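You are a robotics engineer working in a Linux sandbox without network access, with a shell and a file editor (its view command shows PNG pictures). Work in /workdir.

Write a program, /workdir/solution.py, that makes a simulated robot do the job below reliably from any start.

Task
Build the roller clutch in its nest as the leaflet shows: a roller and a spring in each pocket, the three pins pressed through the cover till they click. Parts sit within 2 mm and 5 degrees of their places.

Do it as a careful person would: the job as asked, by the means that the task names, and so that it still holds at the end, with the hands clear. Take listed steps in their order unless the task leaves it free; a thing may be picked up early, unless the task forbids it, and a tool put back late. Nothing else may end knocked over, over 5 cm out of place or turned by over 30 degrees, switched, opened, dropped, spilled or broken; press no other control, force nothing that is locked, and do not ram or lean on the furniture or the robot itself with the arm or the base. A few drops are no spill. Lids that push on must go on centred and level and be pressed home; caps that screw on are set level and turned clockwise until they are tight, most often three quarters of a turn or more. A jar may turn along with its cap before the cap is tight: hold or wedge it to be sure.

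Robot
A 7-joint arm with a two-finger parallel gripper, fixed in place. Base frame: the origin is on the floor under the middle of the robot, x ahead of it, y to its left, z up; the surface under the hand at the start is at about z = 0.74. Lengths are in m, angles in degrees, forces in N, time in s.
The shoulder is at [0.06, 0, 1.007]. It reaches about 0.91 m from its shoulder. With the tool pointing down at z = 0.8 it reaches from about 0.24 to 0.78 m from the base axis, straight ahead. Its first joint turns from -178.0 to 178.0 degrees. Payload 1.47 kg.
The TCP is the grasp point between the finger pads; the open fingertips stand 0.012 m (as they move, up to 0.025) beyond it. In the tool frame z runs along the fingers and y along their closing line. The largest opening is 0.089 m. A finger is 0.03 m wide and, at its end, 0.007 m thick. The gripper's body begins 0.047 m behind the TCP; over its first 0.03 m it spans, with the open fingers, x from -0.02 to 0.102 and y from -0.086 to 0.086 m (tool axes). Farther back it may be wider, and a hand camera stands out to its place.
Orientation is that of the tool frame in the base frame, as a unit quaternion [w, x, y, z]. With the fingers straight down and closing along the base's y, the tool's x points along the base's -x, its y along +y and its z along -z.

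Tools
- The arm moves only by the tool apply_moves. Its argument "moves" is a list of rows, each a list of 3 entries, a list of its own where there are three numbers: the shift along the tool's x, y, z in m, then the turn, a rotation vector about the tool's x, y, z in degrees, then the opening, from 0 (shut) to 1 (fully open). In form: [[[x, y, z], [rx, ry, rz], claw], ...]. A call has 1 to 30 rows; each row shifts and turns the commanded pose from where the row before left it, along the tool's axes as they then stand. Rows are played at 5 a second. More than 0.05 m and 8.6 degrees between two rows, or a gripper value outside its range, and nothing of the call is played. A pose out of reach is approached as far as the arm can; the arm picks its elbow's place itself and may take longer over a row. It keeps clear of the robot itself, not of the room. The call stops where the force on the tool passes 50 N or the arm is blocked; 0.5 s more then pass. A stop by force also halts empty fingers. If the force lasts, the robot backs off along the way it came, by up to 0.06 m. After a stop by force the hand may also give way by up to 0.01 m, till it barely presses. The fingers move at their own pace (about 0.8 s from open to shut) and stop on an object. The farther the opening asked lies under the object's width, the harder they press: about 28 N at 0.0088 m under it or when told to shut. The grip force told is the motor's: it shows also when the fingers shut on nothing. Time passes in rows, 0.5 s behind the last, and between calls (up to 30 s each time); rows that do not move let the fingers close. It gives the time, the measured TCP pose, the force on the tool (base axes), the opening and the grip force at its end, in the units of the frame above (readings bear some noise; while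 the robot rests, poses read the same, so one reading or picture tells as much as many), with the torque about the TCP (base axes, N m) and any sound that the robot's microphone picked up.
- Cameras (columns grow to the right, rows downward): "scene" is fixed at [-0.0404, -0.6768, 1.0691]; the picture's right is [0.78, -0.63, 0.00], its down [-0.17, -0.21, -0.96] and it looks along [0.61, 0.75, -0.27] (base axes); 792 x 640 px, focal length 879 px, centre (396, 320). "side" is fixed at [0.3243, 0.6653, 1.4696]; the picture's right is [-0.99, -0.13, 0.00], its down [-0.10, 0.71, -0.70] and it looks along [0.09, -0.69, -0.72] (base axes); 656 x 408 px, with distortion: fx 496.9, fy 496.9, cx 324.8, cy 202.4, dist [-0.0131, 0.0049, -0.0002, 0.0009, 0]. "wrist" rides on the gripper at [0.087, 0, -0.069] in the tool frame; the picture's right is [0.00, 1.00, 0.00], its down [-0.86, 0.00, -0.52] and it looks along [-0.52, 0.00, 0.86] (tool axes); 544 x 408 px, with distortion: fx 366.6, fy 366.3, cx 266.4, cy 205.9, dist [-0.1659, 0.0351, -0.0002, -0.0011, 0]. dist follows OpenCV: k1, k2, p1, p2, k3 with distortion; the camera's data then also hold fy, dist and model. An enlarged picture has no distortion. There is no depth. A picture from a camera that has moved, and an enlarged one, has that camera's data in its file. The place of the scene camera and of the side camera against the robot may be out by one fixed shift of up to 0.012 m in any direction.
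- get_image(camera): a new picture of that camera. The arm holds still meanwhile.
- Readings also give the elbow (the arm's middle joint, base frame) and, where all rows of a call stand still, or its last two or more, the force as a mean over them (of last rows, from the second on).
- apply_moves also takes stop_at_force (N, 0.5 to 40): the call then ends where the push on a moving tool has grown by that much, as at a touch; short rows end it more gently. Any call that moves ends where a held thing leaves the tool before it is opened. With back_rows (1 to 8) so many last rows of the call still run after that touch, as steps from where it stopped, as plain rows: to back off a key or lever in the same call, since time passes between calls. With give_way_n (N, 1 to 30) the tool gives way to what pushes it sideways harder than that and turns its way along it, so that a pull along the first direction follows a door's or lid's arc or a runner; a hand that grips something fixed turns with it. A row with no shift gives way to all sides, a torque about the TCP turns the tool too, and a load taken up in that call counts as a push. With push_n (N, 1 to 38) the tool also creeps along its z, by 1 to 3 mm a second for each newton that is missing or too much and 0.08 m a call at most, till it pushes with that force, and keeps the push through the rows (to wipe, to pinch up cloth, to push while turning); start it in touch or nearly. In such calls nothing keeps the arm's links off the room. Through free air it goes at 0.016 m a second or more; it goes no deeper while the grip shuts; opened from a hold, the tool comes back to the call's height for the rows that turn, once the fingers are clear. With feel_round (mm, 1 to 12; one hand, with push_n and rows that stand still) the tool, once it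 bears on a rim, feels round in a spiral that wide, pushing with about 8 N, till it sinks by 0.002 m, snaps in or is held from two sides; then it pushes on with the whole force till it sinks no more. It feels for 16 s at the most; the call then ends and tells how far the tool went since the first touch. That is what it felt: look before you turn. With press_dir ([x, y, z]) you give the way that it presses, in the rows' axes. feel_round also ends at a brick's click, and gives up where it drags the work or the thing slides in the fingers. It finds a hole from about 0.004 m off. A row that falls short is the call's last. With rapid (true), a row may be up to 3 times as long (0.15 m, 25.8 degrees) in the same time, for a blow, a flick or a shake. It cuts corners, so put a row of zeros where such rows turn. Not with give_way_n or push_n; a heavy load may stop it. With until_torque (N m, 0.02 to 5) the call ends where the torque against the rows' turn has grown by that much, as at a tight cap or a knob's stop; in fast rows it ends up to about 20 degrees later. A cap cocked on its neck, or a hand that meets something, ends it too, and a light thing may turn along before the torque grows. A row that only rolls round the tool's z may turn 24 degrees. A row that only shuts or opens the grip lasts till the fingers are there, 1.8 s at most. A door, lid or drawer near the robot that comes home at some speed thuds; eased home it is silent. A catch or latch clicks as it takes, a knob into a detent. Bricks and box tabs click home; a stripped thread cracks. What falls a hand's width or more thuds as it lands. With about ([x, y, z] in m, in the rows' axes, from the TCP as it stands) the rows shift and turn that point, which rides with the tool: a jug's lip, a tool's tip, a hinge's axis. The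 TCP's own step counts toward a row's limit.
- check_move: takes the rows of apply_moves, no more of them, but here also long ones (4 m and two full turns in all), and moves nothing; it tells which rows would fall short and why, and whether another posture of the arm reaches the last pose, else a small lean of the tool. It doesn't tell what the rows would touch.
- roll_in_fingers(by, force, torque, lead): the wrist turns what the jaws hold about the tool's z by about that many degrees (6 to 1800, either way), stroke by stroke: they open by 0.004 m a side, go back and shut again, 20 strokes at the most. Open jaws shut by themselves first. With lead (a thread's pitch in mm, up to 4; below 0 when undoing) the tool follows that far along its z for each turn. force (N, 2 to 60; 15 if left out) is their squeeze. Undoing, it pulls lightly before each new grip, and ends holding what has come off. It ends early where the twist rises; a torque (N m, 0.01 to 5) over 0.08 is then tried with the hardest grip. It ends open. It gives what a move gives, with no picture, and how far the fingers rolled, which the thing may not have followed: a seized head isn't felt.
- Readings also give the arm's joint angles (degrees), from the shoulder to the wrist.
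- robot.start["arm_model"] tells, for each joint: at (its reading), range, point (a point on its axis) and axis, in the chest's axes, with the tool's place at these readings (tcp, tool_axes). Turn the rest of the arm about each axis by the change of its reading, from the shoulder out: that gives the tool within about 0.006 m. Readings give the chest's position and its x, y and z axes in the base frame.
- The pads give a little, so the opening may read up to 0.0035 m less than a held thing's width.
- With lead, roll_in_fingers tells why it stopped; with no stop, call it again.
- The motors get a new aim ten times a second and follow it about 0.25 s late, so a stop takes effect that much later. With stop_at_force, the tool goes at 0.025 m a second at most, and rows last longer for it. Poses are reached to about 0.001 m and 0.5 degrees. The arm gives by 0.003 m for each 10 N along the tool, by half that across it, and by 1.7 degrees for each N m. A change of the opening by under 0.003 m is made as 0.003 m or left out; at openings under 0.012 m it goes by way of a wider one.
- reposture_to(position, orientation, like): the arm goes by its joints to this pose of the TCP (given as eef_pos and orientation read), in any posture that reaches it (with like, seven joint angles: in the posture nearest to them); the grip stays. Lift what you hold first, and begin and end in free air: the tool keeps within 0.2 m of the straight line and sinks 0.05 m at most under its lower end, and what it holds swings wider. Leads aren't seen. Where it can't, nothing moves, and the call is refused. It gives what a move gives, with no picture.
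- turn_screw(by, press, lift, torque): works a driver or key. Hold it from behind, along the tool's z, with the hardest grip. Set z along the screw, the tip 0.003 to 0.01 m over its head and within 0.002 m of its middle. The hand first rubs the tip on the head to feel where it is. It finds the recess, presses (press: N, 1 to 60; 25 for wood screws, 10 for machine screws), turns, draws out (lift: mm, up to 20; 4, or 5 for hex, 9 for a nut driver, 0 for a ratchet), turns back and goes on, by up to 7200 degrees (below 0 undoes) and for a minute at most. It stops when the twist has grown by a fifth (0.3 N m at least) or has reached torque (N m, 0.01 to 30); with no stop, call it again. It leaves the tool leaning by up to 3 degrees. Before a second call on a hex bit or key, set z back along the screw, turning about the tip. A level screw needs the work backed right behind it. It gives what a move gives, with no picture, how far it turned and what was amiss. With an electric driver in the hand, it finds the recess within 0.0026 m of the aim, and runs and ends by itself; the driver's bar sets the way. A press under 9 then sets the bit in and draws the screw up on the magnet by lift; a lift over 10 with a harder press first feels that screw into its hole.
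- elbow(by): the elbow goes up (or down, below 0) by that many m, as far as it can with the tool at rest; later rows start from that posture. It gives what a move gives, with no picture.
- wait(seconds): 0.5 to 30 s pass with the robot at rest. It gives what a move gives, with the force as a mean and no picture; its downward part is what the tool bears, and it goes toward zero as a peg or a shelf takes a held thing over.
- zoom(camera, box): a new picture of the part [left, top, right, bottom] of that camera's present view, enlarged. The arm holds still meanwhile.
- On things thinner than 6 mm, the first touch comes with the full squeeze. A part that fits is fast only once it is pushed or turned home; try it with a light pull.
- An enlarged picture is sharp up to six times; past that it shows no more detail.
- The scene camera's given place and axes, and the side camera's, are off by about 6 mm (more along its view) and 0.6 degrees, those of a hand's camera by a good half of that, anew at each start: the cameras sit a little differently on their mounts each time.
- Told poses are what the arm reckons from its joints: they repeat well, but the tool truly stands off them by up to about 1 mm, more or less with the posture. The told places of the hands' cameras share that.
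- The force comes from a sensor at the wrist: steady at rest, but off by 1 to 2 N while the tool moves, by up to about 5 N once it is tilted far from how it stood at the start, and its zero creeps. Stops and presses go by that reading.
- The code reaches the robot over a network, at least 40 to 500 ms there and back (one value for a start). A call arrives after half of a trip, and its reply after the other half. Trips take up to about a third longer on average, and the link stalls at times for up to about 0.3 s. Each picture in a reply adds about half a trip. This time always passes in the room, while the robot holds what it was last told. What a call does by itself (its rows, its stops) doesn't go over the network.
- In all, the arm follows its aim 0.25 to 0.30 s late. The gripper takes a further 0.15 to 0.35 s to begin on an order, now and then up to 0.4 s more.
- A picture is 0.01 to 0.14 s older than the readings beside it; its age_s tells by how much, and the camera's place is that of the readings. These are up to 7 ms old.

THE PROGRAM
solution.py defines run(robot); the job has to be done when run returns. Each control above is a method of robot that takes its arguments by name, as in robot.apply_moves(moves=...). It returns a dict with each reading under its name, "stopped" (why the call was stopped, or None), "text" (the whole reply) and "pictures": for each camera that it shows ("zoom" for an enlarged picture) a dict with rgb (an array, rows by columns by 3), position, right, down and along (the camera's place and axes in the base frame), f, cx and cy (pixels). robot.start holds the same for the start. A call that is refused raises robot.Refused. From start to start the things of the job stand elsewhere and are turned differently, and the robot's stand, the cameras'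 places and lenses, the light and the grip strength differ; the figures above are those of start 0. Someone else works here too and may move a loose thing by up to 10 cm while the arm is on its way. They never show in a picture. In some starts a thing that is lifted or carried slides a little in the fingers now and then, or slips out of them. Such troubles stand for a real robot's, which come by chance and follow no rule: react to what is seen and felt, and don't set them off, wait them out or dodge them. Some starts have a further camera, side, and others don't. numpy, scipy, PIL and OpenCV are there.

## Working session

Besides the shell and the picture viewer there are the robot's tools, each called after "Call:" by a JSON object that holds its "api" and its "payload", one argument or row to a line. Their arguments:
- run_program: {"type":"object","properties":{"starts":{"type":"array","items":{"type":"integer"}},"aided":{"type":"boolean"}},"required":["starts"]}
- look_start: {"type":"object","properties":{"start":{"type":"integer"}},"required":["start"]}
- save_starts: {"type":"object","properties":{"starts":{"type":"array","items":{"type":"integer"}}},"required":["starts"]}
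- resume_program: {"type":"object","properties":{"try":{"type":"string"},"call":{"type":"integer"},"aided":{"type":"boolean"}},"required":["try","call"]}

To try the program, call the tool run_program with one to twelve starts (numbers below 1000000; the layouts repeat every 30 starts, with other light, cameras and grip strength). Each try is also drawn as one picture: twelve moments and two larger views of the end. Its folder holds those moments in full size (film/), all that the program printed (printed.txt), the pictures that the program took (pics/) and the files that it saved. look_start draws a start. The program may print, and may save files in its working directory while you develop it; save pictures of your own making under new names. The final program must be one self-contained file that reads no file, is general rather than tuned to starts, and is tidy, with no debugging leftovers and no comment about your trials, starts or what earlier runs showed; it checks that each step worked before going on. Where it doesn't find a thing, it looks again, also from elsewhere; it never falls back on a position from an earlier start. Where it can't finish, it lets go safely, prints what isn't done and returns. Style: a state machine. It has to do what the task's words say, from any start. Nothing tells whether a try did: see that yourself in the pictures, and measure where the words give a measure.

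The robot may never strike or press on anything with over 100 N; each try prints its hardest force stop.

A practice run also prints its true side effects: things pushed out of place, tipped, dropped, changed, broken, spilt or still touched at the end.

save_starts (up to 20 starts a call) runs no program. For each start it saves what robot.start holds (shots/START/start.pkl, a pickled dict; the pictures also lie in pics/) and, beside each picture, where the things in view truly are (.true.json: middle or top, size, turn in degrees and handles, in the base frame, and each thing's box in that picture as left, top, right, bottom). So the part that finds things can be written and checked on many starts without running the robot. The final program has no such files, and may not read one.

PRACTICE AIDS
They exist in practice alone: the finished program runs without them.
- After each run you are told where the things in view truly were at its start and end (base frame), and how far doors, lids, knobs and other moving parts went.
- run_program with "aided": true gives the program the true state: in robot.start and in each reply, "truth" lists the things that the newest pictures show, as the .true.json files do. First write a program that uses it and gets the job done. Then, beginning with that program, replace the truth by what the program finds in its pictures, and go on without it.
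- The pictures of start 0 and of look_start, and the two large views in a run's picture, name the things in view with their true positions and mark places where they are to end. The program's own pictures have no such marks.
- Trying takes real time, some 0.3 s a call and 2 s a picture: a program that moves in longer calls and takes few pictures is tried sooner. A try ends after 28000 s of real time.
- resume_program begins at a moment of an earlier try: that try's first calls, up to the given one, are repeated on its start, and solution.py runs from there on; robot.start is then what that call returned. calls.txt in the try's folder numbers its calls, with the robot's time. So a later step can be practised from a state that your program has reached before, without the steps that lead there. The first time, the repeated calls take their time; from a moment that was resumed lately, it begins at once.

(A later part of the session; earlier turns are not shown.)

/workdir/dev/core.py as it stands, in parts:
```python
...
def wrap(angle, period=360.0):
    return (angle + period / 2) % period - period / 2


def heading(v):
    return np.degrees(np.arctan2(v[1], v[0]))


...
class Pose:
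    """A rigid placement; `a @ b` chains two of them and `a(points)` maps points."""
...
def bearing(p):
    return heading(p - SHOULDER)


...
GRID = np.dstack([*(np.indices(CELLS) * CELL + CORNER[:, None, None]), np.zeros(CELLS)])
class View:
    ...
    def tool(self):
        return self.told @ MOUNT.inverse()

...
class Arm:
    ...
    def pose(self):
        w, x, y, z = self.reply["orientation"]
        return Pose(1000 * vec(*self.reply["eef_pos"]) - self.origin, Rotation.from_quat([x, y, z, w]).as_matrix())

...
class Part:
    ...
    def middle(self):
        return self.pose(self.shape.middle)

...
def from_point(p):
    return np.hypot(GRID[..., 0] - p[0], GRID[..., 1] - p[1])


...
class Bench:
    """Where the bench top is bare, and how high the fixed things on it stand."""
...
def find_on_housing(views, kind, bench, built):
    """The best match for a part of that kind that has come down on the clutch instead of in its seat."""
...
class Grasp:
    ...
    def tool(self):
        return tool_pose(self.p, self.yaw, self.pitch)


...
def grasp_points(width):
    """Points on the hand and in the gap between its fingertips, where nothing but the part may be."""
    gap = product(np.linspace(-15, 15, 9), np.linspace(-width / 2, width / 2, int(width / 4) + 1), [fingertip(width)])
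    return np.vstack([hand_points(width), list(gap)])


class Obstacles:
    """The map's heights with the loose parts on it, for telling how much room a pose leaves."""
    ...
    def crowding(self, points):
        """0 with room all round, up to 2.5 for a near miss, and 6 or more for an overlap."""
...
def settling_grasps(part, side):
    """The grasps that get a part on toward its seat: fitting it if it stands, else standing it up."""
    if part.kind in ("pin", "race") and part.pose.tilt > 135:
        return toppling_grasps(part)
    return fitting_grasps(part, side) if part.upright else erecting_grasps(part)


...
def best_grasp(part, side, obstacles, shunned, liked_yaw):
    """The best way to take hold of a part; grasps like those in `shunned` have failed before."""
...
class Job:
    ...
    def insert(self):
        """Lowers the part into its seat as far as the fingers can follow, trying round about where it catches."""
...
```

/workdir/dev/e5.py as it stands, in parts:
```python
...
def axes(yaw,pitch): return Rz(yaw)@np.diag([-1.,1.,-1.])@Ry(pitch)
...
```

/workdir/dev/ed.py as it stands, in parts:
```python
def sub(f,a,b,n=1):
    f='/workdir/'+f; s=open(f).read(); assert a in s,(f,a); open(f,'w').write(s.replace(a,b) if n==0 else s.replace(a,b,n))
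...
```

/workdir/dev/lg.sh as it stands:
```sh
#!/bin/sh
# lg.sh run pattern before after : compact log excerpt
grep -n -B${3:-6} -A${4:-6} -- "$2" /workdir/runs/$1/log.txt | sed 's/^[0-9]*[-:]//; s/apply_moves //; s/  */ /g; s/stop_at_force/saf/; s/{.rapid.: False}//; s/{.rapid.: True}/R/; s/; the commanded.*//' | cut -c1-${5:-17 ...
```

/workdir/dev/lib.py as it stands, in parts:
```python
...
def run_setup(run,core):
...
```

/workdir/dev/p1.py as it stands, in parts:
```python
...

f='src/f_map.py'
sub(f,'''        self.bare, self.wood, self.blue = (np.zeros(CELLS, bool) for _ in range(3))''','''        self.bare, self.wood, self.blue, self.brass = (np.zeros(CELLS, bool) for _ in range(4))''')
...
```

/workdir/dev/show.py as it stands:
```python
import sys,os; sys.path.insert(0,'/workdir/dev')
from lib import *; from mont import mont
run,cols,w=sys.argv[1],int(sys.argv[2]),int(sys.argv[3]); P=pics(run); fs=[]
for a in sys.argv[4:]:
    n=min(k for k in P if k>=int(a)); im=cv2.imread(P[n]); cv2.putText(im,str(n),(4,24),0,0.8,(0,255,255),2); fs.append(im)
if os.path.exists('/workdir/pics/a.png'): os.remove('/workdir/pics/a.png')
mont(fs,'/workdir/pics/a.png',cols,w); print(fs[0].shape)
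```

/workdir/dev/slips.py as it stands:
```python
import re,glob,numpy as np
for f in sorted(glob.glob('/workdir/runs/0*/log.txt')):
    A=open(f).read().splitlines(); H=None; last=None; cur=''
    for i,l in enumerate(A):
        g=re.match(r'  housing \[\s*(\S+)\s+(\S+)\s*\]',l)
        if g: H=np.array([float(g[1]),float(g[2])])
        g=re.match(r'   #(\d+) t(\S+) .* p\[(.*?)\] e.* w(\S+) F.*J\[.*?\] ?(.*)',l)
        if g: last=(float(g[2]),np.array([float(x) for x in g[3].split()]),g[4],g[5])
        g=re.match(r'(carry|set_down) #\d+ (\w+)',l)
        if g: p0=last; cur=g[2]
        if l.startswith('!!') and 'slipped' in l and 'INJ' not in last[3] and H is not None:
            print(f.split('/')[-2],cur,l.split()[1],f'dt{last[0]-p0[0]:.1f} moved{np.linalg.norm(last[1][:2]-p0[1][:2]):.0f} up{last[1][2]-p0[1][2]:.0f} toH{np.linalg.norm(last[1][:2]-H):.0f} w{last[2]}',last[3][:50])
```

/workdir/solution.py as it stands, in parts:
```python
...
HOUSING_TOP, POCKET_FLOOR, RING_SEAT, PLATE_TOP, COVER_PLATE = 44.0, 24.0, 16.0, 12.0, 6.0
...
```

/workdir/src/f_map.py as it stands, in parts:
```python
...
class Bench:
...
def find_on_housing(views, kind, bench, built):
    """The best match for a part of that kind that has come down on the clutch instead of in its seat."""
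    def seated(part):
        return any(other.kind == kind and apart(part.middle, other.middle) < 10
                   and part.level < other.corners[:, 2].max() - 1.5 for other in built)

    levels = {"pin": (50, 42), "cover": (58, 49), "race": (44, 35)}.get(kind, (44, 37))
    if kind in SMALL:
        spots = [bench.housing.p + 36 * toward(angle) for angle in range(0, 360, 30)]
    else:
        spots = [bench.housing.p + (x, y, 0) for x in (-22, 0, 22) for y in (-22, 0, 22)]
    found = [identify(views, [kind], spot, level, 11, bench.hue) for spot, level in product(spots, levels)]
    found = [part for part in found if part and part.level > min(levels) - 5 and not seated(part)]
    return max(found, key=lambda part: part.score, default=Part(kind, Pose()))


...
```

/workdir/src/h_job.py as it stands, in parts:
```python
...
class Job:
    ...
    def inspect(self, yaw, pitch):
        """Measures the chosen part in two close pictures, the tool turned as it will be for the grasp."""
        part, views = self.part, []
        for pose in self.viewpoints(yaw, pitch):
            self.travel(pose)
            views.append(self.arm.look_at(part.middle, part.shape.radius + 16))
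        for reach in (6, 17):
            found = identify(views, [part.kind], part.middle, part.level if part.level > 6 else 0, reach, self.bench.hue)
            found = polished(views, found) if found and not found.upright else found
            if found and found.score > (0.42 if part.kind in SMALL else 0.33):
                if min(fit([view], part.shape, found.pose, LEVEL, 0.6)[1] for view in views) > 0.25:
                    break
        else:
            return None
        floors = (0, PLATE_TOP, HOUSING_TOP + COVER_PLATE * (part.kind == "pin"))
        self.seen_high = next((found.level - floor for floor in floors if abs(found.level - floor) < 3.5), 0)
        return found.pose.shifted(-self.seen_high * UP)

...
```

View /workdir/pics/a.png

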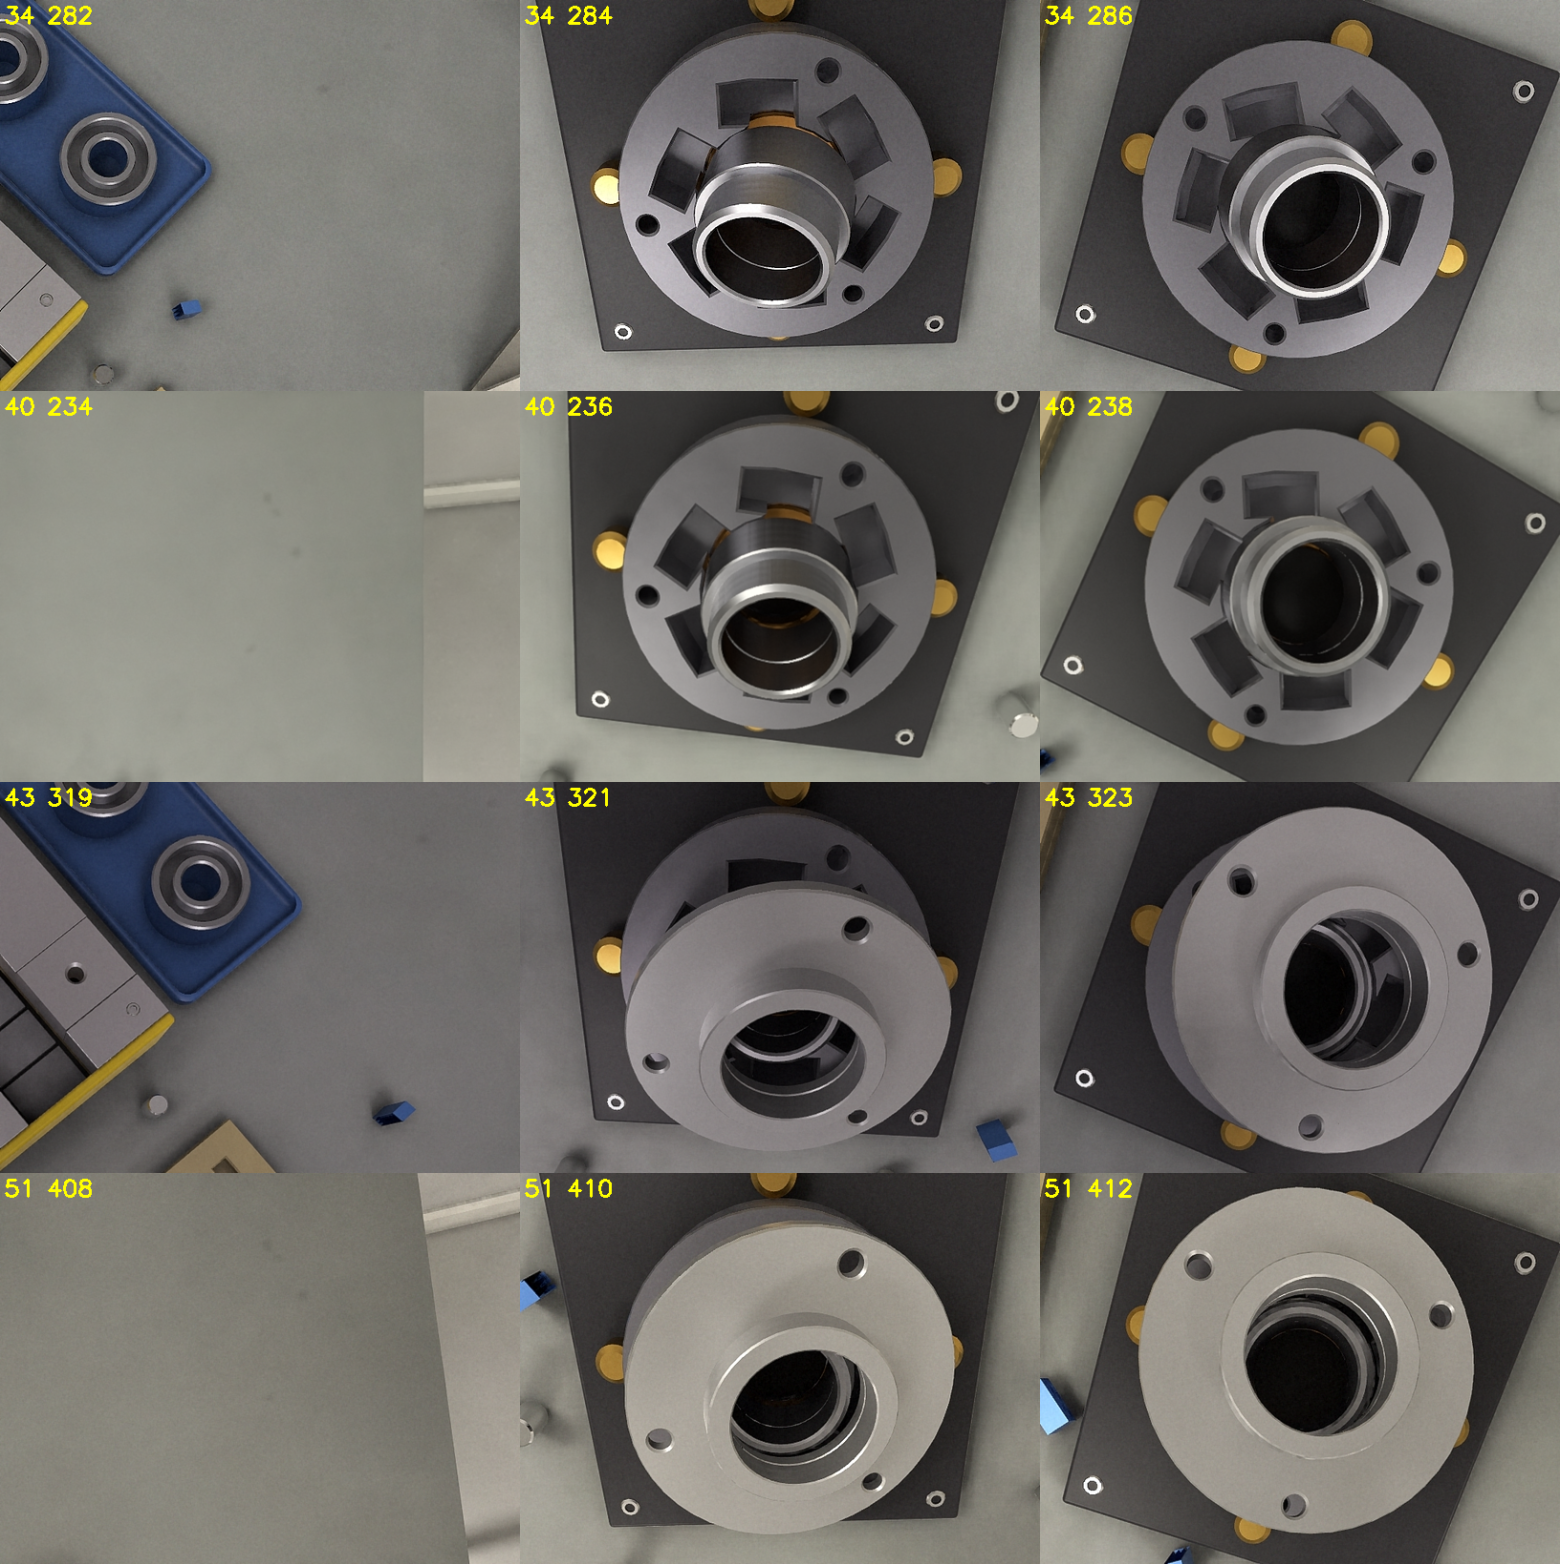

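```bash
cd /workdir && sh dev/lg.sh 025_start34 "approach #288" 0 22 190; cat > dev/t2.py <<'EOF'
import sys,time; sys.path.insert(0,'/workdir/dev')
from lib import *; import core; from core import *
CASES=[('025_start34',284,'race',(567,167,54),23),('025_start40',236,'race',(568,267,53),14),('025_start43',321,'cover',(574,206,63),16),('025_start51',410,'cover',(574,167,63),13),
 ('025_start58',None,'race',None,24),('025_start37',None,'ring',None,0),('025_start51',None,'ring',None,3)]
import re
for run,n,kind,mid,tilt in CASES:
    T,H,view=run_setup(run,core)
    if n is None: n=int(re.search(r'search_housing #(\d+) '+kind,T)[1])+1
    views=[view(n),view(n+2),view(n+4)]
    class B: housing=H; hue=np.median(np.float32([v.hue[::8,::8] for v in [view(n-3),view(n-5),view(n-8)]]).reshape(-1,2),axis=0)
    t=time.time(); p=find_on_housing(views,kind,B,[])
    print(run,kind,p.middle,round(p.pose.tilt,1),'level',round(p.level,1),round(p.score,2),'true',mid,tilt,round(time.time()-t,1),'s')
EOF
python3 dev/t2.py
```

```text
approach #288 race1
 #289 t363.3 n7 R p[ 498.6 -149. 114.5] e[-0.5 -0.2 -1.2] w25.9 F[-0.4, -0.2, 0.0] J[-16, 7, -2, 127, 0, 45, -19] 
 #291 t364.8 n3 R p[ 520.8 -148.6 107.1] e[ 0.1 0.2 -0.8] w25.9 F[-0.5, -0.3, -0.1] J[-15, 12, -2, 123, 1, 45, -18] 
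 inspect race [ 552.2 -147.4 27.6] y86 t85 s0.17 foot 2.1 moved [11.6 1.5 1.1] 
 #293 t367.6 n7 R p[ 552.8 -188.6 114.3] e[-0.3 0. -0.6] w25.9 F[-0.6, -0.3, -0.1] J[-27, 18, 7, 112, -3, 49, -108] 
 #295 t369.0 n3 R p[ 553.5 -167.3 107. ] e[ 0.4 -0.3 -0.1] w25.9 F[-0.3, -0.3, -0.2] J[-26, 18, 7, 114, -3, 47, -106] 
 inspect race [ 550.3 -144.4 23.4] y92 t90 s0.15 foot -0.6 moved [-2.7 2.6 -2.3] 
 wider race [ 550.1 -143.1 23.7] y-89 t93 s0.16 foot -0.4 moved [-2.9 3.9 -2. ] 
survey #296 race1
 #297 t372.0 n5 p[ 552.9 -167.5 239.2] e[-0.4 -0.3 -0.8] w25.9 F[-0.5, -0.3, -0.5] J[-26, 9, 8, 103, -1, 67, -107] 
 #298 t374.3 n8 R p[ 311.6 -117.9 259. ] e[-0.8 -0.2 -0.3] w25.9 F[-0.5, -0.5, 0.0] J[-41, -49, 12, 152, 11, 68, -10] 
 #301 t376.1 n4 R p[338.8 5.1 260. ] e[0.4 0. 0.8] w25.9 F[-0.3, -0.4, -0.1] J[-25, -51, 19, 151, 18, 70, -17] 
 #304 t377.9 n4 R p[307.6 127.1 259.8] e[-0.4 0.3 0.6] w25.9 F[-0.4, -0.3, -0.4] J[-9, -54, 26, 150, 25, 74, -24] 
 #307 t379.7 n4 R p[227.3 223. 260. ] e[0.2 0.2 0.7] w25.9 F[-0.3, -0.5, -0.3] J[7, -58, 32, 150, 31, 78, -30] 
 #310 t381.6 elbow n0 {'by': 0.3} p[227.6 222.7 259.9] e[ 0.4 -0.2 0.3] w25.9 F[-0.5, -0.3, 0.0] J[48, -47, 3, 152, 3, 67, -3] 
 #311 t383.1 n4 R p[288.6 304.9 249.4] e[0.3 0.5 0. ] w25.9 F[-0.5, -0.1, -0.5] J[47, -30, 5, 146, 3, 47, -3] 
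 #314 t385.1 n5 R p[393.1 183.3 250. ] e[-0.1 -0.2 0.6] w25.9 F[-0.2, -0.1, -0.2] J[33, -30, -4, 146, -3, 48, 2] 
 #317 t387.1 n5 R p[439.6 30.8 248.7] e[ 0.3 0.5 -0.7] w25.9 F[-0.4, -0.2, -0.3] J[17, -31, -12, 146, -8, 48, 6] 
 #320 t389.1 n5 R p[ 419.5 -128. 249.9] e[1.3 0.2 0.5] w25.9 F[-0.5, 0.1, -0.1] J[3, -32, -21, 145, -15, 49, 12] 
 #323 t390.9 n4 R p[ 553.5 -132.6 249.5] e[0.7 0.6 0.1] w25.9 F[-0.4, 0.0, 0.0] J[11, -4, -25, 123, -3, 44, 2] 
 #326 t392.9 n5 R p[565. 68. 249.4] e[-0.9 0.3 -0. ] w25.9 F[-0.5, -0.1, -0.2] J[21, -4, -13, 123, -1, 44, 1] 
 #329 t395.0 n5 R p[499.2 258.4 249.5] e[-1.2 0.2 0.1] w25.9 F[-0.5, -0.3, -0.1] J[31, -4, -1, 123, 0, 44, 0] 
 #332 t397.0 n5 R p[365.3 408.2 249.7] e[-1. -0.2 0.3] w25.9 F[-0.5, -0.3, -0.3] J[42, -4, 10, 123, 1, 45, 0] 
025_start34 race [566.79 167.82  58.5 ] 21.5 level 33.9 0.34 true (567, 167, 54) 23 8.8 s
025_start40 race [568.03 265.61  51.98] 0.0 level 35.0 0.29 true (568, 267, 53) 14 8.8 s
025_start43 cover [574.4  207.98  65.15] 0.0 level 56.6 0.21 true (574, 206, 63) 16 12.3 s
025_start51 cover [572.14 167.41  66.55] 0.0 level 58.0 0.2 true (574, 167, 63) 13 11.8 s
025_start58 race [624.73 105.2   59.97] 23.9 level 34.7 0.55 true None 24 8.6 s
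025_start37 ring [598.88  39.08  47.07] 0.0 level 43.1 0.46 true None 0 4.9 s
025_start51 ring [550.38 165.89  47.31] 2.9 level 42.1 0.52 true None 3 4.7 s
```

```bash
cd /workdir && cat dev/ed.py build.sh && python3 - <<'EOF'
import sys; sys.path.insert(0,'dev')
from ed import *
sub('src/f_map.py','''{"pin": (50, 42), "cover": (58, 49), "race": (44, 35)}''','''{"pin": (50, 42), "cover": (58, 50, 42), "race": (44, 37, 30)}''')
EOF
./build.sh final && python3 dev/t2.py
```

```text
def sub(f,a,b,n=1):
    f='/workdir/'+f; s=open(f).read(); assert a in s,(f,a); open(f,'w').write(s.replace(a,b) if n==0 else s.replace(a,b,n))
def between(f,a,b,new):
    f='/workdir/'+f; s=open(f).read(); i=s.index(a); j=s.index(b,i+1) if b else len(s); open(f,'w').write(s[:i]+new+s[j:])
#!/bin/sh
# build.sh final | build.sh ["drop=0.02,drops=3"]
cd /workdir; cat src/[a-h]_*.py > dev/core.py
if [ "$1" = final ]; then cp dev/core.py solution.py; else cat dev/core.py dev/dbg.py | sed "s/^#CFG/_CFG.update($1)/" > solution.py; fi
python3 -m py_compile solution.py
025_start34 race [566.87 167.14  54.23] 23.1 level 29.2 0.71 true (567, 167, 54) 23 13.1 s
025_start40 race [567.02 267.27  52.5 ] 11.7 level 31.0 0.48 true (568, 267, 53) 14 13.3 s
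025_start43 cover [574.61 206.83  62.17] 15.6 level 40.5 0.56 true (574, 206, 63) 16 17.9 s
025_start51 cover [573.15 166.9   62.79] 13.0 level 43.2 0.55 true (574, 167, 63) 13 18.6 s
025_start58 race [624.73 105.2   59.99] 23.9 level 34.8 0.55 true None 24 13.0 s
025_start37 ring [598.88  39.08  47.07] 0.0 level 43.1 0.46 true None 0 4.7 s
025_start51 ring [550.38 165.89  47.31] 2.9 level 42.1 0.52 true None 3 4.5 s
```

```bash
cd /workdir && cat dev/xp.py | head -40; cat >> dev/t2.py <<'EOF'
    if kind=='ring': continue
    b=Bench.__new__(Bench); b.housing=H; b.heights=np.where(from_point(H.p)<51,44.,np.where(np.abs(GRID-H.p).max(2)<74,12.,0))
    built=[Part('ring',H@Pose((0,0,16)))]+([Part('race',H@Pose((0,0,24)))] if kind=='cover' else [])
    ob=Obstacles(b,built)
    g=best_grasp(p,0,ob,[],bearing(p.middle))
    print('   grasp',g and (g.purpose,g.p,round(wrap(g.yaw-bearing(g.p))),g.pitch,g.width,round(g.cost,2),ob.crowding(g.tool(grasp_points(g.opening)))), 'n',len(list(settling_grasps(p,0))),'lean toward',round(wrap(heading(p.pose.axes[:,2])-bearing(p.middle))))
EOF
python3 dev/t2.py
```

```text
# ---- experiment harness
def setup(robot,housing,yaw,oz,err):
    j=Job(_R(robot)); _J[0]=j; a=j.arm
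    a.origin=vec(0,0,oz); a.resume(); a.mount_error=Pose(err); a.opening=26
    j.housing=Pose((*housing,0),turn(z=yaw)); _L['state']='x'
    j.bench=Bench.__new__(Bench); j.bench.hue=vec(0,0); j.bench.housing=j.housing
    j.bench.heights=np.where(from_point(j.housing.p)<51,44.,np.where(from_point(j.housing.p)<70,26.,12.))
    for s in j.seats[:14]: s.filled=s.felt=True
    return j
def report(j,ks):
    view=j.look_down(0,19,160); j.locate_housing(view)
    for k in ks: j.look_into(j.seats[k],view)
def corner(j,seat,x,y,z,lean,spin=0):
    j.seat=seat; yaw,side=j.fitting_turn()
    t=tool_pose((0,0,0),yaw+spin,-side*lean)
    c=t((side*15,0,fingertip(0)))
    return t.shifted((j.housing@seat.pose)((x,y,z))-c)
def stroke(j,k,y0,y1,spin,deep,x=0):
        a=j.arm; seat=j.seats[k]; a.grip(0)
        j.travel(corner(j,seat,x,y0,45,20))
        a.move(corner(j,seat,x,y0,22,20))
        a.feel(corner(j,seat,x,y0,16,20),force=2,stride=0.5)
        z=19+a.pose.p[2]-corner(j,seat,0,y0,19,20).p[2]; _p('  touch',k,y0,y1,spin,round(z,1))
        a.move(corner(j,seat,x,y0,z-deep,20))
        a.feel(corner(j,seat,x,y1,z-deep,20,spin),force=8,stride=0.5)
        a.move(corner(j,seat,x,y1,45,20,spin))
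        report(j,[k])
def brush(j,k):
    a=j.arm; seat=j.seat=j.seats[k]; a.grip(0); yaw,side=j.fitting_turn()
    def at(y,z): return tool_pose((j.housing@seat.pose)((8,y,20+z+fingertip(0))),yaw)
    j.travel(at(25,25)); a.move(at(25,3)); a.feel(at(25,-3),force=2,stride=0.5)
    z=a.pose.p[2]-at(25,0).p[2]; _p('  touch',z)
    a.move(at(25,z-0.6)); a.feel(at(7,z-0.6),force=8,stride=1); a.move(at(7,25))
    report(j,[k])
def run(robot):
    j=setup(robot,(567.25,-29.63),89.67,739.69,(0.13,-4.86,3.37)); a=j.arm
    for s in j.seats[7:]: s.filled=False
    report(j,[2,3,4,5,6])
    brush(j,6)
025_start34 race [566.87 167.14  54.23] 23.1 level 29.2 0.71 true (567, 167, 54) 23 13.9 s
   grasp ('erect', array([563.05, 159.9 ,  84.17]), 45, np.float64(9.0), 42.0, np.float64(0.99), 0.0) n 553 lean toward -136
025_start40 race [567.02 267.27  52.5 ] 11.7 level 31.0 0.48 true (568, 267, 53) 14 13.0 s
   grasp ('erect', array([569.1 , 262.13,  83.27]), 85, np.float64(9.0), 42.0, np.float64(1.07), 0.0) n 626 lean toward -96
025_start43 cover [574.61 206.83  62.17] 15.6 level 40.5 0.56 true (574, 206, 63) 16 18.0 s
   grasp ('erect', array([576.03, 202.93,  84.36]), 89, np.float64(9.0), 56.6, np.float64(1.09), 0.0) n 433 lean toward -92
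025_start51 cover [573.15 166.9   62.79] 13.0 level 43.2 0.55 true (574, 167, 63) 13 19.1 s
   grasp ('erect', array([576.5 , 164.89,  85.05]), -49, np.float64(-9.0), 56.6, np.float64(0.95), 0.0) n 448 lean toward -49
025_start58 race [624.73 105.2   59.99] 23.9 level 34.8 0.55 true None 24 13.8 s
   grasp ('erect', array([625.35, 113.86,  91.83]), 75, np.float64(-9.0), 42.0, np.float64(1.1), 0.0) n 547 lean toward 75
025_start37 ring [598.88  39.08  47.07] 0.0 level 43.1 0.46 true None 0 5.3 s
025_start51 ring [550.38 165.89  47.31] 2.9 level 42.1 0.52 true None 3 5.2 s
```

```bash
cd /workdir && grep -n "_CFG.update" runs/025_start34/solution.py; python3 - <<'EOF'
import sys; sys.path.insert(0,'dev')
from ed import *
sub('src/h_job.py','''        floors = (0, PLATE_TOP, HOUSING_TOP + COVER_PLATE * (part.kind == "pin"))
''','''        flat = abs(wrap(found.pose.tilt, 90)) < 8
        floors = [0, PLATE_TOP] + [HOUSING_TOP + COVER_PLATE * (part.kind == "pin")] * int(flat)
''')
EOF
./build.sh "$(grep -o '_CFG.update(.*)' runs/025_start34/solution.py | sed 's/_CFG.update(//; s/)$//')"; grep -n "_CFG.update" solution.py
```

```text
1876:_CFG.update(drop=dict(ring=1,race=1,cover=1),drops=3,each=1,late=0.4,skip=1,stop=15,mishaps=5,seed=1)
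1877:_CFG.update(drop=dict(ring=1,race=1,cover=1),drops=3,each=1,late=0.4,skip=1,stop=15,mishaps=5,seed=1)
```

Call:
{"api": "run_program", "payload": {
  "starts": [34,40,43,51],
  "aided": true
}}

```text
start 34: the program ran to its end; ended at 593 s after 434 calls; force stops 0; side effects: none; picture: runs/026_start34/film.png
truly, at the start (base frame, m): clutch roller middle [0.661, 0.273, 0.749], turned 1.0 degrees; accordion spring middle [0.676, 0.373, 0.749], turned 168.0 degrees; clutch roller middle [0.393, 0.366, 0.749], turned 83.0 degrees; accordion spring middle [0.459, 0.352, 0.749], turned 157.0 degrees; clutch roller middle [0.719, 0.223, 0.749], turned 40.0 degrees; accordion spring middle [0.425, 0.253, 0.749], turned 46.0 degrees; clutch roller middle [0.433, 0.017, 0.749], turned 105.0 degrees; accordion spring middle [0.679, 0.473, 0.749], turned -27.0 degrees; clutch roller middle [0.413, 0.084, 0.749], turned -149.0 degrees; accordion spring middle [0.495, 0.426, 0.749], turned 33.0 degrees; clutch roller middle [0.614, 0.482, 0.749], turned -52.0 degrees; accordion spring middle [0.648, 0.314, 0.749], turned 138.0 degrees; bronze thrust ring middle [0.754, -0.158, 0.744], turned 149.0 degrees; inner race middle [0.508, -0.228, 0.757], turned -127.0 degrees; clutch cover middle [0.621, 0.006, 0.748], turned -73.0 degrees; locking pin middle [0.549, -0.09, 0.752], turned -106.0 degrees
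truly, at the end (base frame, m): clutch roller middle [0.661, 0.273, 0.749], turned 1.0 degrees; accordion spring middle [0.676, 0.373, 0.749], turned 168.0 degrees; clutch roller middle [0.393, 0.366, 0.749], turned 83.0 degrees; accordion spring middle [0.459, 0.352, 0.749], turned 157.0 degrees; clutch roller middle [0.719, 0.223, 0.749], turned 40.0 degrees; accordion spring middle [0.425, 0.253, 0.749], turned 46.0 degrees; clutch roller middle [0.433, 0.017, 0.749], turned 105.0 degrees; accordion spring middle [0.679, 0.473, 0.749], turned -27.0 degrees; clutch roller middle [0.413, 0.084, 0.749], turned -149.0 degrees; accordion spring middle [0.495, 0.426, 0.749], turned 33.0 degrees; clutch roller middle [0.614, 0.482, 0.749], turned -52.0 degrees; accordion spring middle [0.648, 0.314, 0.749], turned 138.0 degrees; bronze thrust ring middle [0.567, 0.17, 0.76], turned -173.0 degrees; inner race middle [0.568, 0.17, 0.781], turned -68.0 degrees; clutch cover middle [0.568, 0.17, 0.793], turned 30.0 degrees; locking pin middle [0.549, -0.09, 0.752], turned -106.0 degrees
carry: the part slipped out of the fingers
carry: the part slipped out of the fingers
carry: the part slipped out of the fingers
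approach: the cover cannot be grasped where it is
Not done: pin, pin, pin

start 40: the program ran to its end; ended at 759 s after 441 calls; force stops 0; side effects: none; picture: runs/026_start40/film.png
truly, at the start (base frame, m): clutch roller middle [0.48, 0.153, 0.749], turned -168.0 degrees; accordion spring middle [0.377, 0.29, 0.749], turned 101.0 degrees; clutch roller middle [0.716, 0.412, 0.749], turned 12.0 degrees; accordion spring middle [0.724, 0.294, 0.749], turned -54.0 degrees; clutch roller middle [0.677, 0.222, 0.749], turned 144.0 degrees; accordion spring middle [0.738, 0.469, 0.749], turned 92.0 degrees; clutch roller middle [0.3, 0.409, 0.749], turned 2.0 degrees; accordion spring middle [0.456, 0.333, 0.749], turned 167.0 degrees; clutch roller middle [0.417, 0.216, 0.749], turned 21.0 degrees; accordion spring middle [0.672, 0.314, 0.749], turned -154.0 degrees; clutch roller middle [0.411, 0.463, 0.749], turned -150.0 degrees; accordion spring middle [0.693, 0.375, 0.749], turned 127.0 degrees; bronze thrust ring middle [0.421, 0.078, 0.744], turned -106.0 degrees; inner race middle [0.818, 0.018, 0.757], turned 63.0 degrees; clutch cover middle [0.595, 0.078, 0.748], turned 5.0 degrees; locking pin middle [0.673, 0.066, 0.752], turned 94.0 degrees
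truly, at the end (base frame, m): clutch roller middle [0.48, 0.153, 0.749], turned -168.0 degrees; accordion spring middle [0.377, 0.29, 0.749], turned 101.0 degrees; clutch roller middle [0.716, 0.412, 0.749], turned 12.0 degrees; accordion spring middle [0.724, 0.294, 0.749], turned -54.0 degrees; clutch roller middle [0.677, 0.222, 0.749], turned 144.0 degrees; accordion spring middle [0.738, 0.469, 0.749], turned 92.0 degrees; clutch roller middle [0.3, 0.409, 0.749], turned 2.0 degrees; accordion spring middle [0.456, 0.333, 0.749], turned 167.0 degrees; clutch roller middle [0.417, 0.216, 0.749], turned 21.0 degrees; accordion spring middle [0.672, 0.314, 0.749], turned -154.0 degrees; clutch roller middle [0.411, 0.463, 0.749], turned -150.0 degrees; accordion spring middle [0.693, 0.375, 0.749], turned 127.0 degrees; bronze thrust ring middle [0.568, 0.27, 0.76], turned -98.0 degrees; inner race middle [0.569, 0.27, 0.781], turned 67.0 degrees; clutch cover middle [0.569, 0.27, 0.793], turned -90.0 degrees; locking pin middle [0.673, 0.066, 0.752], turned 94.0 degrees
pick: the fingers met something on their way down to the ring
carry: the part slipped out of the fingers
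carry: the part slipped out of the fingers
carry: the part slipped out of the fingers
Not done: pin, pin, pin

start 43: the program ran to its end; ended at 652 s after 415 calls; force stops 0; side effects: none; picture: runs/026_start43/film.png
truly, at the start (base frame, m): clutch roller middle [0.502, 0.073, 0.749], turned 90.0 degrees; accordion spring middle [0.711, 0.443, 0.749], turned 9.0 degrees; clutch roller middle [0.78, 0.37, 0.749], turned 93.0 degrees; accordion spring middle [0.426, 0.391, 0.749], turned -51.0 degrees; clutch roller middle [0.477, 0.113, 0.749], turned -25.0 degrees; accordion spring middle [0.725, 0.185, 0.749], turned 43.0 degrees; clutch roller middle [0.655, 0.377, 0.746], turned 79.0 degrees; accordion spring middle [0.663, 0.316, 0.749], turned 12.0 degrees; clutch roller middle [0.625, 0.113, 0.749], turned -25.0 degrees; accordion spring middle [0.666, 0.139, 0.749], turned 33.0 degrees; clutch roller middle [0.605, 0.536, 0.749], turned 10.0 degrees; accordion spring middle [0.473, 0.333, 0.749], turned -115.0 degrees; bronze thrust ring middle [0.719, 0.302, 0.744], turned -71.0 degrees; inner race middle [0.725, -0.178, 0.757], turned 143.0 degrees; clutch cover middle [0.617, 0.007, 0.748], turned 164.0 degrees; locking pin middle [0.429, 0.036, 0.752], turned 174.0 degrees
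truly, at the end (base frame, m): clutch roller middle [0.502, 0.073, 0.749], turned 90.0 degrees; accordion spring middle [0.711, 0.443, 0.749], turned 9.0 degrees; clutch roller middle [0.78, 0.37, 0.749], turned 93.0 degrees; accordion spring middle [0.426, 0.391, 0.749], turned -51.0 degrees; clutch roller middle [0.477, 0.113, 0.749], turned -25.0 degrees; accordion spring middle [0.725, 0.185, 0.749], turned 43.0 degrees; clutch roller middle [0.655, 0.377, 0.746], turned 79.0 degrees; accordion spring middle [0.663, 0.316, 0.749], turned 12.0 degrees; clutch roller middle [0.625, 0.114, 0.749], turned -24.0 degrees; accordion spring middle [0.657, 0.154, 0.744], turned 34.0 degrees; clutch roller middle [0.605, 0.536, 0.749], turned 10.0 degrees; accordion spring middle [0.473, 0.333, 0.749], turned -115.0 degrees; bronze thrust ring middle [0.568, 0.22, 0.76], turned -111.0 degrees; inner race middle [0.568, 0.22, 0.781], turned -57.0 degrees; clutch cover middle [0.569, 0.22, 0.793], turned 150.0 degrees; locking pin middle [0.429, 0.036, 0.752], turned 174.0 degrees
carry: the part slipped out of the fingers
carry: the part slipped out of the fingers
carry: the part slipped out of the fingers
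Not done: pin, pin, pin

start 51: the program ran to its end; ended at 961 s after 533 calls; force stops 0; side effects: none; picture: runs/026_start51/film.png
truly, at the start (base frame, m): clutch roller middle [0.495, 0.061, 0.749], turned -14.0 degrees; accordion spring middle [0.679, 0.151, 0.749], turned 144.0 degrees; clutch roller middle [0.468, 0.143, 0.749], turned 45.0 degrees; accordion spring middle [0.414, 0.195, 0.749], turned 98.0 degrees; clutch roller middle [0.747, 0.206, 0.749], turned -2.0 degrees; accordion spring middle [0.743, 0.351, 0.749], turned 105.0 degrees; clutch roller middle [0.545, 0.488, 0.749], turned -179.0 degrees; accordion spring middle [0.481, 0.193, 0.749], turned -146.0 degrees; clutch roller middle [0.688, 0.342, 0.749], turned 160.0 degrees; accordion spring middle [0.49, 0.331, 0.749], turned -125.0 degrees; clutch roller middle [0.73, 0.292, 0.749], turned -29.0 degrees; accordion spring middle [0.527, 0.261, 0.744], turned 139.0 degrees; bronze thrust ring middle [0.402, 0.128, 0.744], turned -118.0 degrees; inner race middle [0.422, -0.136, 0.757], turned -89.0 degrees; clutch cover middle [0.697, 0.018, 0.748], turned 11.0 degrees; locking pin middle [0.579, 0.082, 0.752], turned -125.0 degrees
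truly, at the end (base frame, m): clutch roller middle [0.495, 0.061, 0.749], turned -14.0 degrees; accordion spring middle [0.679, 0.151, 0.749], turned 144.0 degrees; clutch roller middle [0.468, 0.143, 0.749], turned 45.0 degrees; accordion spring middle [0.414, 0.195, 0.749], turned 98.0 degrees; clutch roller middle [0.747, 0.206, 0.749], turned -2.0 degrees; accordion spring middle [0.743, 0.351, 0.749], turned 105.0 degrees; clutch roller middle [0.545, 0.488, 0.749], turned -179.0 degrees; accordion spring middle [0.481, 0.193, 0.749], turned -146.0 degrees; clutch roller middle [0.688, 0.342, 0.749], turned 160.0 degrees; accordion spring middle [0.49, 0.331, 0.749], turned -125.0 degrees; clutch roller middle [0.73, 0.292, 0.749], turned -29.0 degrees; accordion spring middle [0.527, 0.261, 0.744], turned 139.0 degrees; bronze thrust ring middle [0.568, 0.17, 0.76], turned -119.0 degrees; inner race middle [0.568, 0.17, 0.781], turned -33.0 degrees; clutch cover middle [0.568, 0.17, 0.793], turned 30.0 degrees; locking pin middle [0.601, 0.035, 0.745], turned -149.0 degrees
carry: the part slipped out of the fingers
carry: the part slipped out of the fingers
carry: the part slipped out of the fingers
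Not done: pin, pin, pin
```

```bash
cd /workdir; python3 dev/sum.py 026; sh dev/lg.sh 026_start34 "cannot be grasped" 16 4 190; sh dev/lg.sh 026_start40 "met something" 16 2 190
```

```text
== 026_start34 cpu 180 MB 366 done 15 clock 592.5
  
  !ring0#78 carry the part slipped* 
  !race1#155 carry the part slipped* [stray race [565.4 169.1 52. ] y-180 t11 s0.42] [erect race1 p9] 
  !cover14#260 carry the part slipped* [stray cover [567.9 169.9 45.9] y-52 t0 s0.43] 
  !cover14#332 approach the cover cannot be grasped where it is [stray cover [567.9 169.9 46.1] y-52 t0 s0.42] [erect cover14 p-18] 
  t | yaw -0.0(-38) | snaps 0
== 026_start40 cpu 177 MB 351 done 15 clock 758.8
  
  !ring0#73 pick the fingers met something on their way down to the ring 
  !ring0#147 carry the part slipped* [shift race1 p20] 
  !race1#224 carry the part slipped* [unseen race1#290] [erect race1 p9] 
  !cover14#348 carry the part slipped* [stray cover [571.7 262.7 62.8] y-54 t14 s0.55] [erect cover14 p9] 
  t | yaw 0.1(-38) | snaps 0
== 026_start43 cpu 113 MB 356 done 15 clock 652.1
  [shift ring0 p10] 
  !ring0#93 carry the part slipped* 
  !race1#170 carry the part slipped* [shift race1 p0] [slid race1#234 x-0.5 z-0.1 r-29 s0.48 true[-1.2 0.5 0.9] t91] [unseen race1#243] x3 [shift race1 p0] [erect race1 p63] [unwind] 
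  !cover14#334 carry the part slipped* [nudge cover14] 
  t | yaw -0.4(-38) | snaps 0
== 026_start51 cpu 325 MB 374 done 15 clock 961.2
  [MISSED spring [527 261 4 ] r100 y139 0 t90] 
  !ring0#77 carry the part slipped* [stray ring [551.1 166. 47.3] y0 t2 s0.53] 
  !race1#175 carry the part slipped* [MISSED race [274 47 24 ] r318 y164 0 t90] [unseen race1#236] [MISSED race [274 47 24 ] r318 y164 0 t90] [unseen race1#308] [erect race1 p-27] [slid race1#383 x2.1 z2.5 r5 s0.74 true[0.4 0.2 1.1] t5] 
  !cover14#422 carry the part slipped* [stray cover [579.2 162.3 63.4] y-51 t16 s0.57] [MISSED spring [527 261 4 ] r100 y139 0 t90] [erect cover14 p-9] 
  t | yaw 0.0(-39) | snaps 0
 #309 t385.3 n5 R p[707.3 90.6 241.5] e[-0. -0.4 0.2] w25.9 F[-0.6, -0.2, -0.3] J[28, 20, -22, 98, 12, 38, -7] 
 #312 t387.3 n5 R p[ 703.2 -116.4 240.3] e[-0. 0. -1.] w25.9 F[-0.6, -0.2, -0.4] J[14, 21, -28, 98, 15, 39, -9] 
 #315 t388.9 n3 R p[ 725.2 -119.8 232.8] e[ 0.6 0.5 -0. ] w25.9 F[-0.4, -0.1, -0.3] J[13, 21, -25, 105, 21, 19, -14] 
 #318 t390.9 n5 R p[728.3 94.1 233.2] e[-0.4 0. 0.4] w25.9 F[-0.8, 0.0, -1.0] J[27, 20, -20, 106, 17, 19, -12] 
 #321 t392.9 n5 R p[665.7 298.8 233.4] e[ 0.2 -0.1 0.6] w25.9 F[-0.5, 0.1, -0.4] J[39, 19, -13, 106, 11, 18, -7] 
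 #324 t395.0 n5 R p[540.8 473.8 232.8] e[-0.6 0.2 0. ] w25.9 F[-0.5, -0.2, -0.5] J[51, 19, -6, 107, 5, 17, -3] 
search_housing #326 cover14
 #327 t416.2 n7 R p[567.8 148.1 164.5] e[ 0.4 0.3 -0.2] w25.9 F[-0.4, -0.3, -0.1] J[22, 14, -6, 108, 2, 56, -73] 
 #329 t418.3 n6 R p[511.5 150.7 140.2] e[0.1 0.2 0. ] w25.9 F[-0.2, -0.5, -0.1] J[25, -1, -7, 141, 0, 21, 0] 
 #331 t420.4 n6 R p[554.7 186.8 164.9] e[0.1 0.5 0.2] w25.9 F[-0.8, -0.6, 0.0] J[30, 14, -10, 109, 3, 56, 69] 
 stray cover [567.9 169.9 45.9] y-52 t0 s0.43
 parts cover [606.1 87.2 32. ] y-43 t29 s0.63 | pin [326.3 -80.7 13.3] y0 t0 s0.82 | spring [648. 313.4 9.9] y138 t0 s0.80 | spring [679. 472.2 10.6] y154 t0 s0.77 | spring [676.1 373. 10.6]
approach #332 cover14
 #333 t444.9 n6 R p[501.8 147.3 115.4] e[-0.1 -0.6 -0.2] w25.9 F[-0.5, -0.2, -0.3] J[26, 0, -7, 145, 0, 14, 0] 
 #335 t446.4 n3 R p[523.1 155.4 115.7] e[-0.6 0.2 0. ] w25.9 F[-0.5, -0.2, 0.0] J[26, 3, -7, 140, 1, 15, 0] 
 inspect cover [567.9 169.8 45.4] y-52 t0 s0.54 foot 36.9 moved [ 0. -0.1 -0.5] 
!! approach Mishap('the cover cannot be grasped where it is')
recover #336 cover14
 #337 t450.4 n3 p[523. 155.4 115.7] e[-0.5 0.1 0. ] w33.9 F[-0.5, -0.4, 0.0] J[26, 3, -7, 141, 1, 15, 0] 
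 #338 t451.4 n2 p[523.2 155. 149.9] e[-0.3 -0.3 -0.1] w33.9 F[-0.4, -0.3, 0.1] J[26, 0, -7, 139, 0, 21, 0] 
check #338 cover14
 #49 t62.6 n5 R p[562.5 136.1 249.9] e[0.1 0.3 0.5] w26.4 F[0.2, 0.1, -0.5] J[5, -2, 9, 121, 0, 45, 0] 
 #52 t65.7 n5 R p[490.9 292.6 248.5] e[ 0.1 0.5 -0.9] w26.4 F[0.0, -0.1, -0.3] J[15, -2, 18, 120, 0, 45, 0] 
 #55 t68.8 n5 R p[372.8 416.3 248.8] e[ 0.5 -0.1 -0.7] w26.4 F[0.2, -0.1, -0.2] J[24, -2, 28, 120, 1, 45, 0] 
 #58 t71.6 n4 R p[444.5 510.6 240.7] e[ 1.2 -0.4 -0.6] w26.4 F[-0.1, -0.3, -0.4] J[28, 18, 27, 102, -13, 38, 9] 
 #61 t74.7 n5 R p[587.6 359.6 241.9] e[ 0.1 -0.6 0.5] w26.4 F[0.2, -0.5, -0.6] J[16, 17, 19, 102, -9, 37, 6] 
 #64 t77.7 n5 R p[674.6 170. 242.2] e[-0.7 -1. 0.9] w26.4 F[0.4, -0.1, -0.2] J[5, 16, 11, 102, -5, 37, 3] 
 #67 t80.8 n5 R p[696.6 -36.6 242.6] e[-1.1 -0. 1.3] w26.4 F[0.2, -0.3, -0.8] J[-6, 15, 3, 103, -1, 37, 1] 
 parts cover [594.7 78.8 7.7] y42 t0 s0.49 | race [818.3 19.6 16.6] y0 t0 s0.47 | ring [420.4 78.5 2.8] y0 t0 s0.53 | pin [ 648.6 -124.2 10.3] y-0 t0 s0.59 | pin [454.1 -75.5 12.4] y0 t0 s0.
approach #69 ring0
 #70 t107.9 n7 R p[379.6 71.4 91.1] e[ 0.1 0.1 -1. ] w26.4 F[0.4, -0.2, -0.1] J[3, -13, 9, 156, 3, 37, 0] 
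 #72 t110.0 n3 R p[401.1 75.3 83.9] e[ 0.3 0.2 -0.4] w26.4 F[0.1, -0.1, 0.0] J[2, -8, 10, 152, 2, 35, 0] 
 inspect ring [420.4 78.5 4.1] y-0 t0 s0.47 foot 0.1 moved [ 0. -0. 1.3] true[421. 78. 4.] y-106.0 t0
 grasp fit [420.41 78.48 26.02] tw-2 pitch0.0 c0.01 o58
pick #73 ring0
 #74 t112.7 n5 R p[420.5 78.7 33.8] e[ 0.1 0.2 -0. ] w58.4 F[-0.1, -0.4, -0.2] J[2, 4, 10, 149, -1, 25, 3] 
 #75 t114.4 n5 {'saf': 4} p[420.6 78.8 29.4] e[0.2 0.3 3.4] w58.4 F[0.4, -0.5, 0.4] J[2, 5, 9, 149, -2, 24, 4] stopped in row 4: the force on the tool changed by as much as was asked
!! pick Mishap('the fingers met something on their way down to the ring')
recover #75 ring0
 #76 t116.3 n3 p[420.5 78.8 29.5] e[-0.1 0. 0.1] w66.4 F[-0.1, -0.3, -0.2] J[2, 5, 9, 150, -2, 24, 4] 
```

```bash
cd /workdir && sh dev/lg.sh 026_start40 "^approach.*ring0" 0 10 190 | tail -12; sh dev/lg.sh 025_start40 "^pick.*ring0" 0 4 190 | head -5; python3 dev/slips.py 2>/dev/null | tail -3; grep -c "met something" runs/02[0-6]*/log.txt | grep -v ":0"; python3 dev/show.py 026_start40 3 520 71 73 143
```

```text
-
approach #140 ring0
 #141 t218.1 n6 R p[352. 115.2 92.6] e[ 0.2 -0.4 -0.1] w26.4 F[0.1, -0.2, -0.6] J[12, -16, 9, 159, 4, 37, -1] 
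 #143 t220.2 n3 R p[372.3 122.8 84.2] e[ 0.2 -0.2 -0.7] w26.4 F[0.2, -0.1, 0.0] J[11, -10, 10, 155, 3, 35, 0] 
 inspect ring [390.9 129.4 4.3] y0 t0 s0.47 foot 0.3 moved [ 0.1 -0.4 0.9] true[392. 129. 4.] y-109.0 t0
 grasp fit [390.93 129.41 26.02] tw-1 pitch0.0 c0.00 o58
pick #144 ring0
 #145 t223.0 n5 R p[390.5 129.8 34.2] e[-0.4 0.3 0.4] w58.4 F[0.2, -0.1, -0.1] J[10, 2, 10, 152, -1, 24, 2] 
 #146 t224.9 n5 {'saf': 4} p[391.1 129.2 25.9] e[ 0.2 -0.2 -0.2] w58.4 F[-0.1, -0.5, -0.1] J[10, 3, 10, 153, -1, 23, 2] 
 #147 t227.0 n3 p[391.2 129.2 26.2] e[ 0.3 -0.2 0.1] w47.6 F[0.1, -0.3, 0.0] J[10, 3, 10, 152, -1, 23, 2] 
carry #147 ring0
 #148 t231.5 n13  p[567.6 270.8 82.2] e[ 0.3 -0.1 -0. ] w50.8 F[0.2, 0.1, 0.0] J[17, 29, 12, 102, -8, 48, 5] INJECTED the held thing left the tool
pick #73 ring0
 #74 t117.8 n5 R p[420.3 78.7 33.8] e[-0.2 -0. -0.1] w58.4 F[0.1, 0.0, -0.2] J[2, 4, 10, 150, -2, 25, 4] 
 #75 t119.7 n5 {'saf': 4} p[420.7 78.7 26.2] e[ 0.3 -0. 0.2] w58.4 F[0.1, -0.1, 0.2] J[2, 5, 9, 150, -3, 24, 4] 
 #76 t121.8 n3 p[420.6 78.6 26.3] e[ 0.2 -0.1 0.3] w48.0 F[0.3, -0.2, 0.1] J[2, 5, 9, 150, -3, 24, 4] 
carry #76 ring0
024_start1 roller7 carry dt2.1 moved112 up55 toH84 w0.0 stopped in row 7: the held thing left the tool; th
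024_start24 spring12 carry dt2.0 moved76 up55 toH85 w0.0 stopped in row 8: the held thing left the tool; th
025_start58 ring0 carry dt2.0 moved39 up58 toH81 w15.4 stopped in row 7: the held thing left the tool; th
runs/023_start1/log.txt:1
runs/023_start20/log.txt:1
runs/023_start24/log.txt:2
runs/026_start40/log.txt:1
(410, 544, 3)
```

```bash
cd /workdir && python3 - <<'EOF'
import sys; sys.path.insert(0,'dev')
from ed import *
sub('src/f_map.py','''    found = [part for part in found if part and part.level > min(levels) - 5 and not seated(part)]
''','''    lowest_middle = {"cover": 55, "race": 45}.get(kind, 0)
    found = [part for part in found if part and part.level > min(levels) - 5 and part.middle[2] > lowest_middle and not seated(part)]
''')
EOF
./build.sh "drop=dict(roller=0.25,spring=0.25,pin=0.4),drops=4,each=2,late=0.55,mishaps=6,seed=2"; python3 dev/t2.py | grep -v grasp; python3 dev/slips.py
```

```text
025_start34 race [566.87 167.14  54.23] 23.1 level 29.2 0.71 true (567, 167, 54) 23 12.8 s
025_start40 race [567.02 267.27  52.5 ] 11.7 level 31.0 0.48 true (568, 267, 53) 14 12.8 s
025_start43 cover [574.61 206.83  62.17] 15.6 level 40.5 0.56 true (574, 206, 63) 16 17.8 s
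025_start51 cover [573.15 166.9   62.79] 13.0 level 43.2 0.55 true (574, 167, 63) 13 18.9 s
025_start58 race [624.73 105.2   59.99] 23.9 level 34.8 0.55 true None 24 12.8 s
025_start37 ring [598.88  39.08  47.07] 0.0 level 43.1 0.46 true None 0 4.8 s
025_start51 ring [550.38 165.89  47.31] 2.9 level 42.1 0.52 true None 3 4.9 s
014_start11 cover14 carry dt3.0 moved196 up72 toH0 w0.0 stopped in row 10: the held thing left the tool; t
014_start8 spring11 set_down dt2.2 moved1 up12 toH155 w3.2 
016_start1 roller6 carry dt2.3 moved79 up108 toH85 w0.0 stopped in row 8: the held thing left the tool; th
016_start1 roller6 set_down dt1.5 moved0 up50 toH140 w0.0 stopped in row 4: the held thing left the tool; th
016_start18 spring12 carry dt2.9 moved193 up72 toH87 w0.0 stopped in row 10: the held thing left the tool; t
016_start18 spring12 set_down dt2.3 moved8 up12 toH211 w0.0 stopped in row 7: the held thing left the tool; th
016_start8 race1 carry dt1.8 moved34 up59 toH376 w0.0 stopped in row 4: the held thing left the tool; th
018_start1 race1 carry dt2.5 moved168 up57 toH1 w18.7 stopped in row 10: the held thing left the tool; t
018_start12 roller3 set_down dt3.9 moved241 up59 toH267 w0.0 stopped in row 17: the held thing left the tool; t
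018_start18 spring10 carry dt3.5 moved207 up58 toH80 w0.0 stopped in row 14: the held thing left the tool; t
023_start1 pin15 carry dt3.1 moved203 up62 toH85 w0.0 stopped in row 13: the held thing left the tool; t
023_start22 roller5 set_down dt2.7 moved256 up74 toH327 w0.0 stopped in row 11: the held thing left the tool; t
023_start23 spring13 carry dt2.1 moved33 up52 toH119 w0.0 stopped in row 7: the held thing left the tool; th
023_start25 roller2 set_down dt3.6 moved286 up30 toH335 w0.0 stopped in row 14: the held thing left the tool; t
023_start25 roller2 carry dt3.6 moved255 up56 toH84 w0.0 stopped in row 14: the held thing left the tool; t
024_start1 roller6 carry dt1.7 moved39 up72 toH85 w0.0 stopped in row 5: the held thing left the tool; th
024_start1 roller7 carry dt2.1 moved112 up55 toH84 w0.0 stopped in row 7: the held thing left the tool; th
024_start24 spring12 carry dt2.0 moved76 up55 toH85 w0.0 stopped in row 8: the held thing left the tool; th
025_start58 ring0 carry dt2.0 moved39 up58 toH81 w15.4 stopped in row 7: the held thing left the tool; th
```

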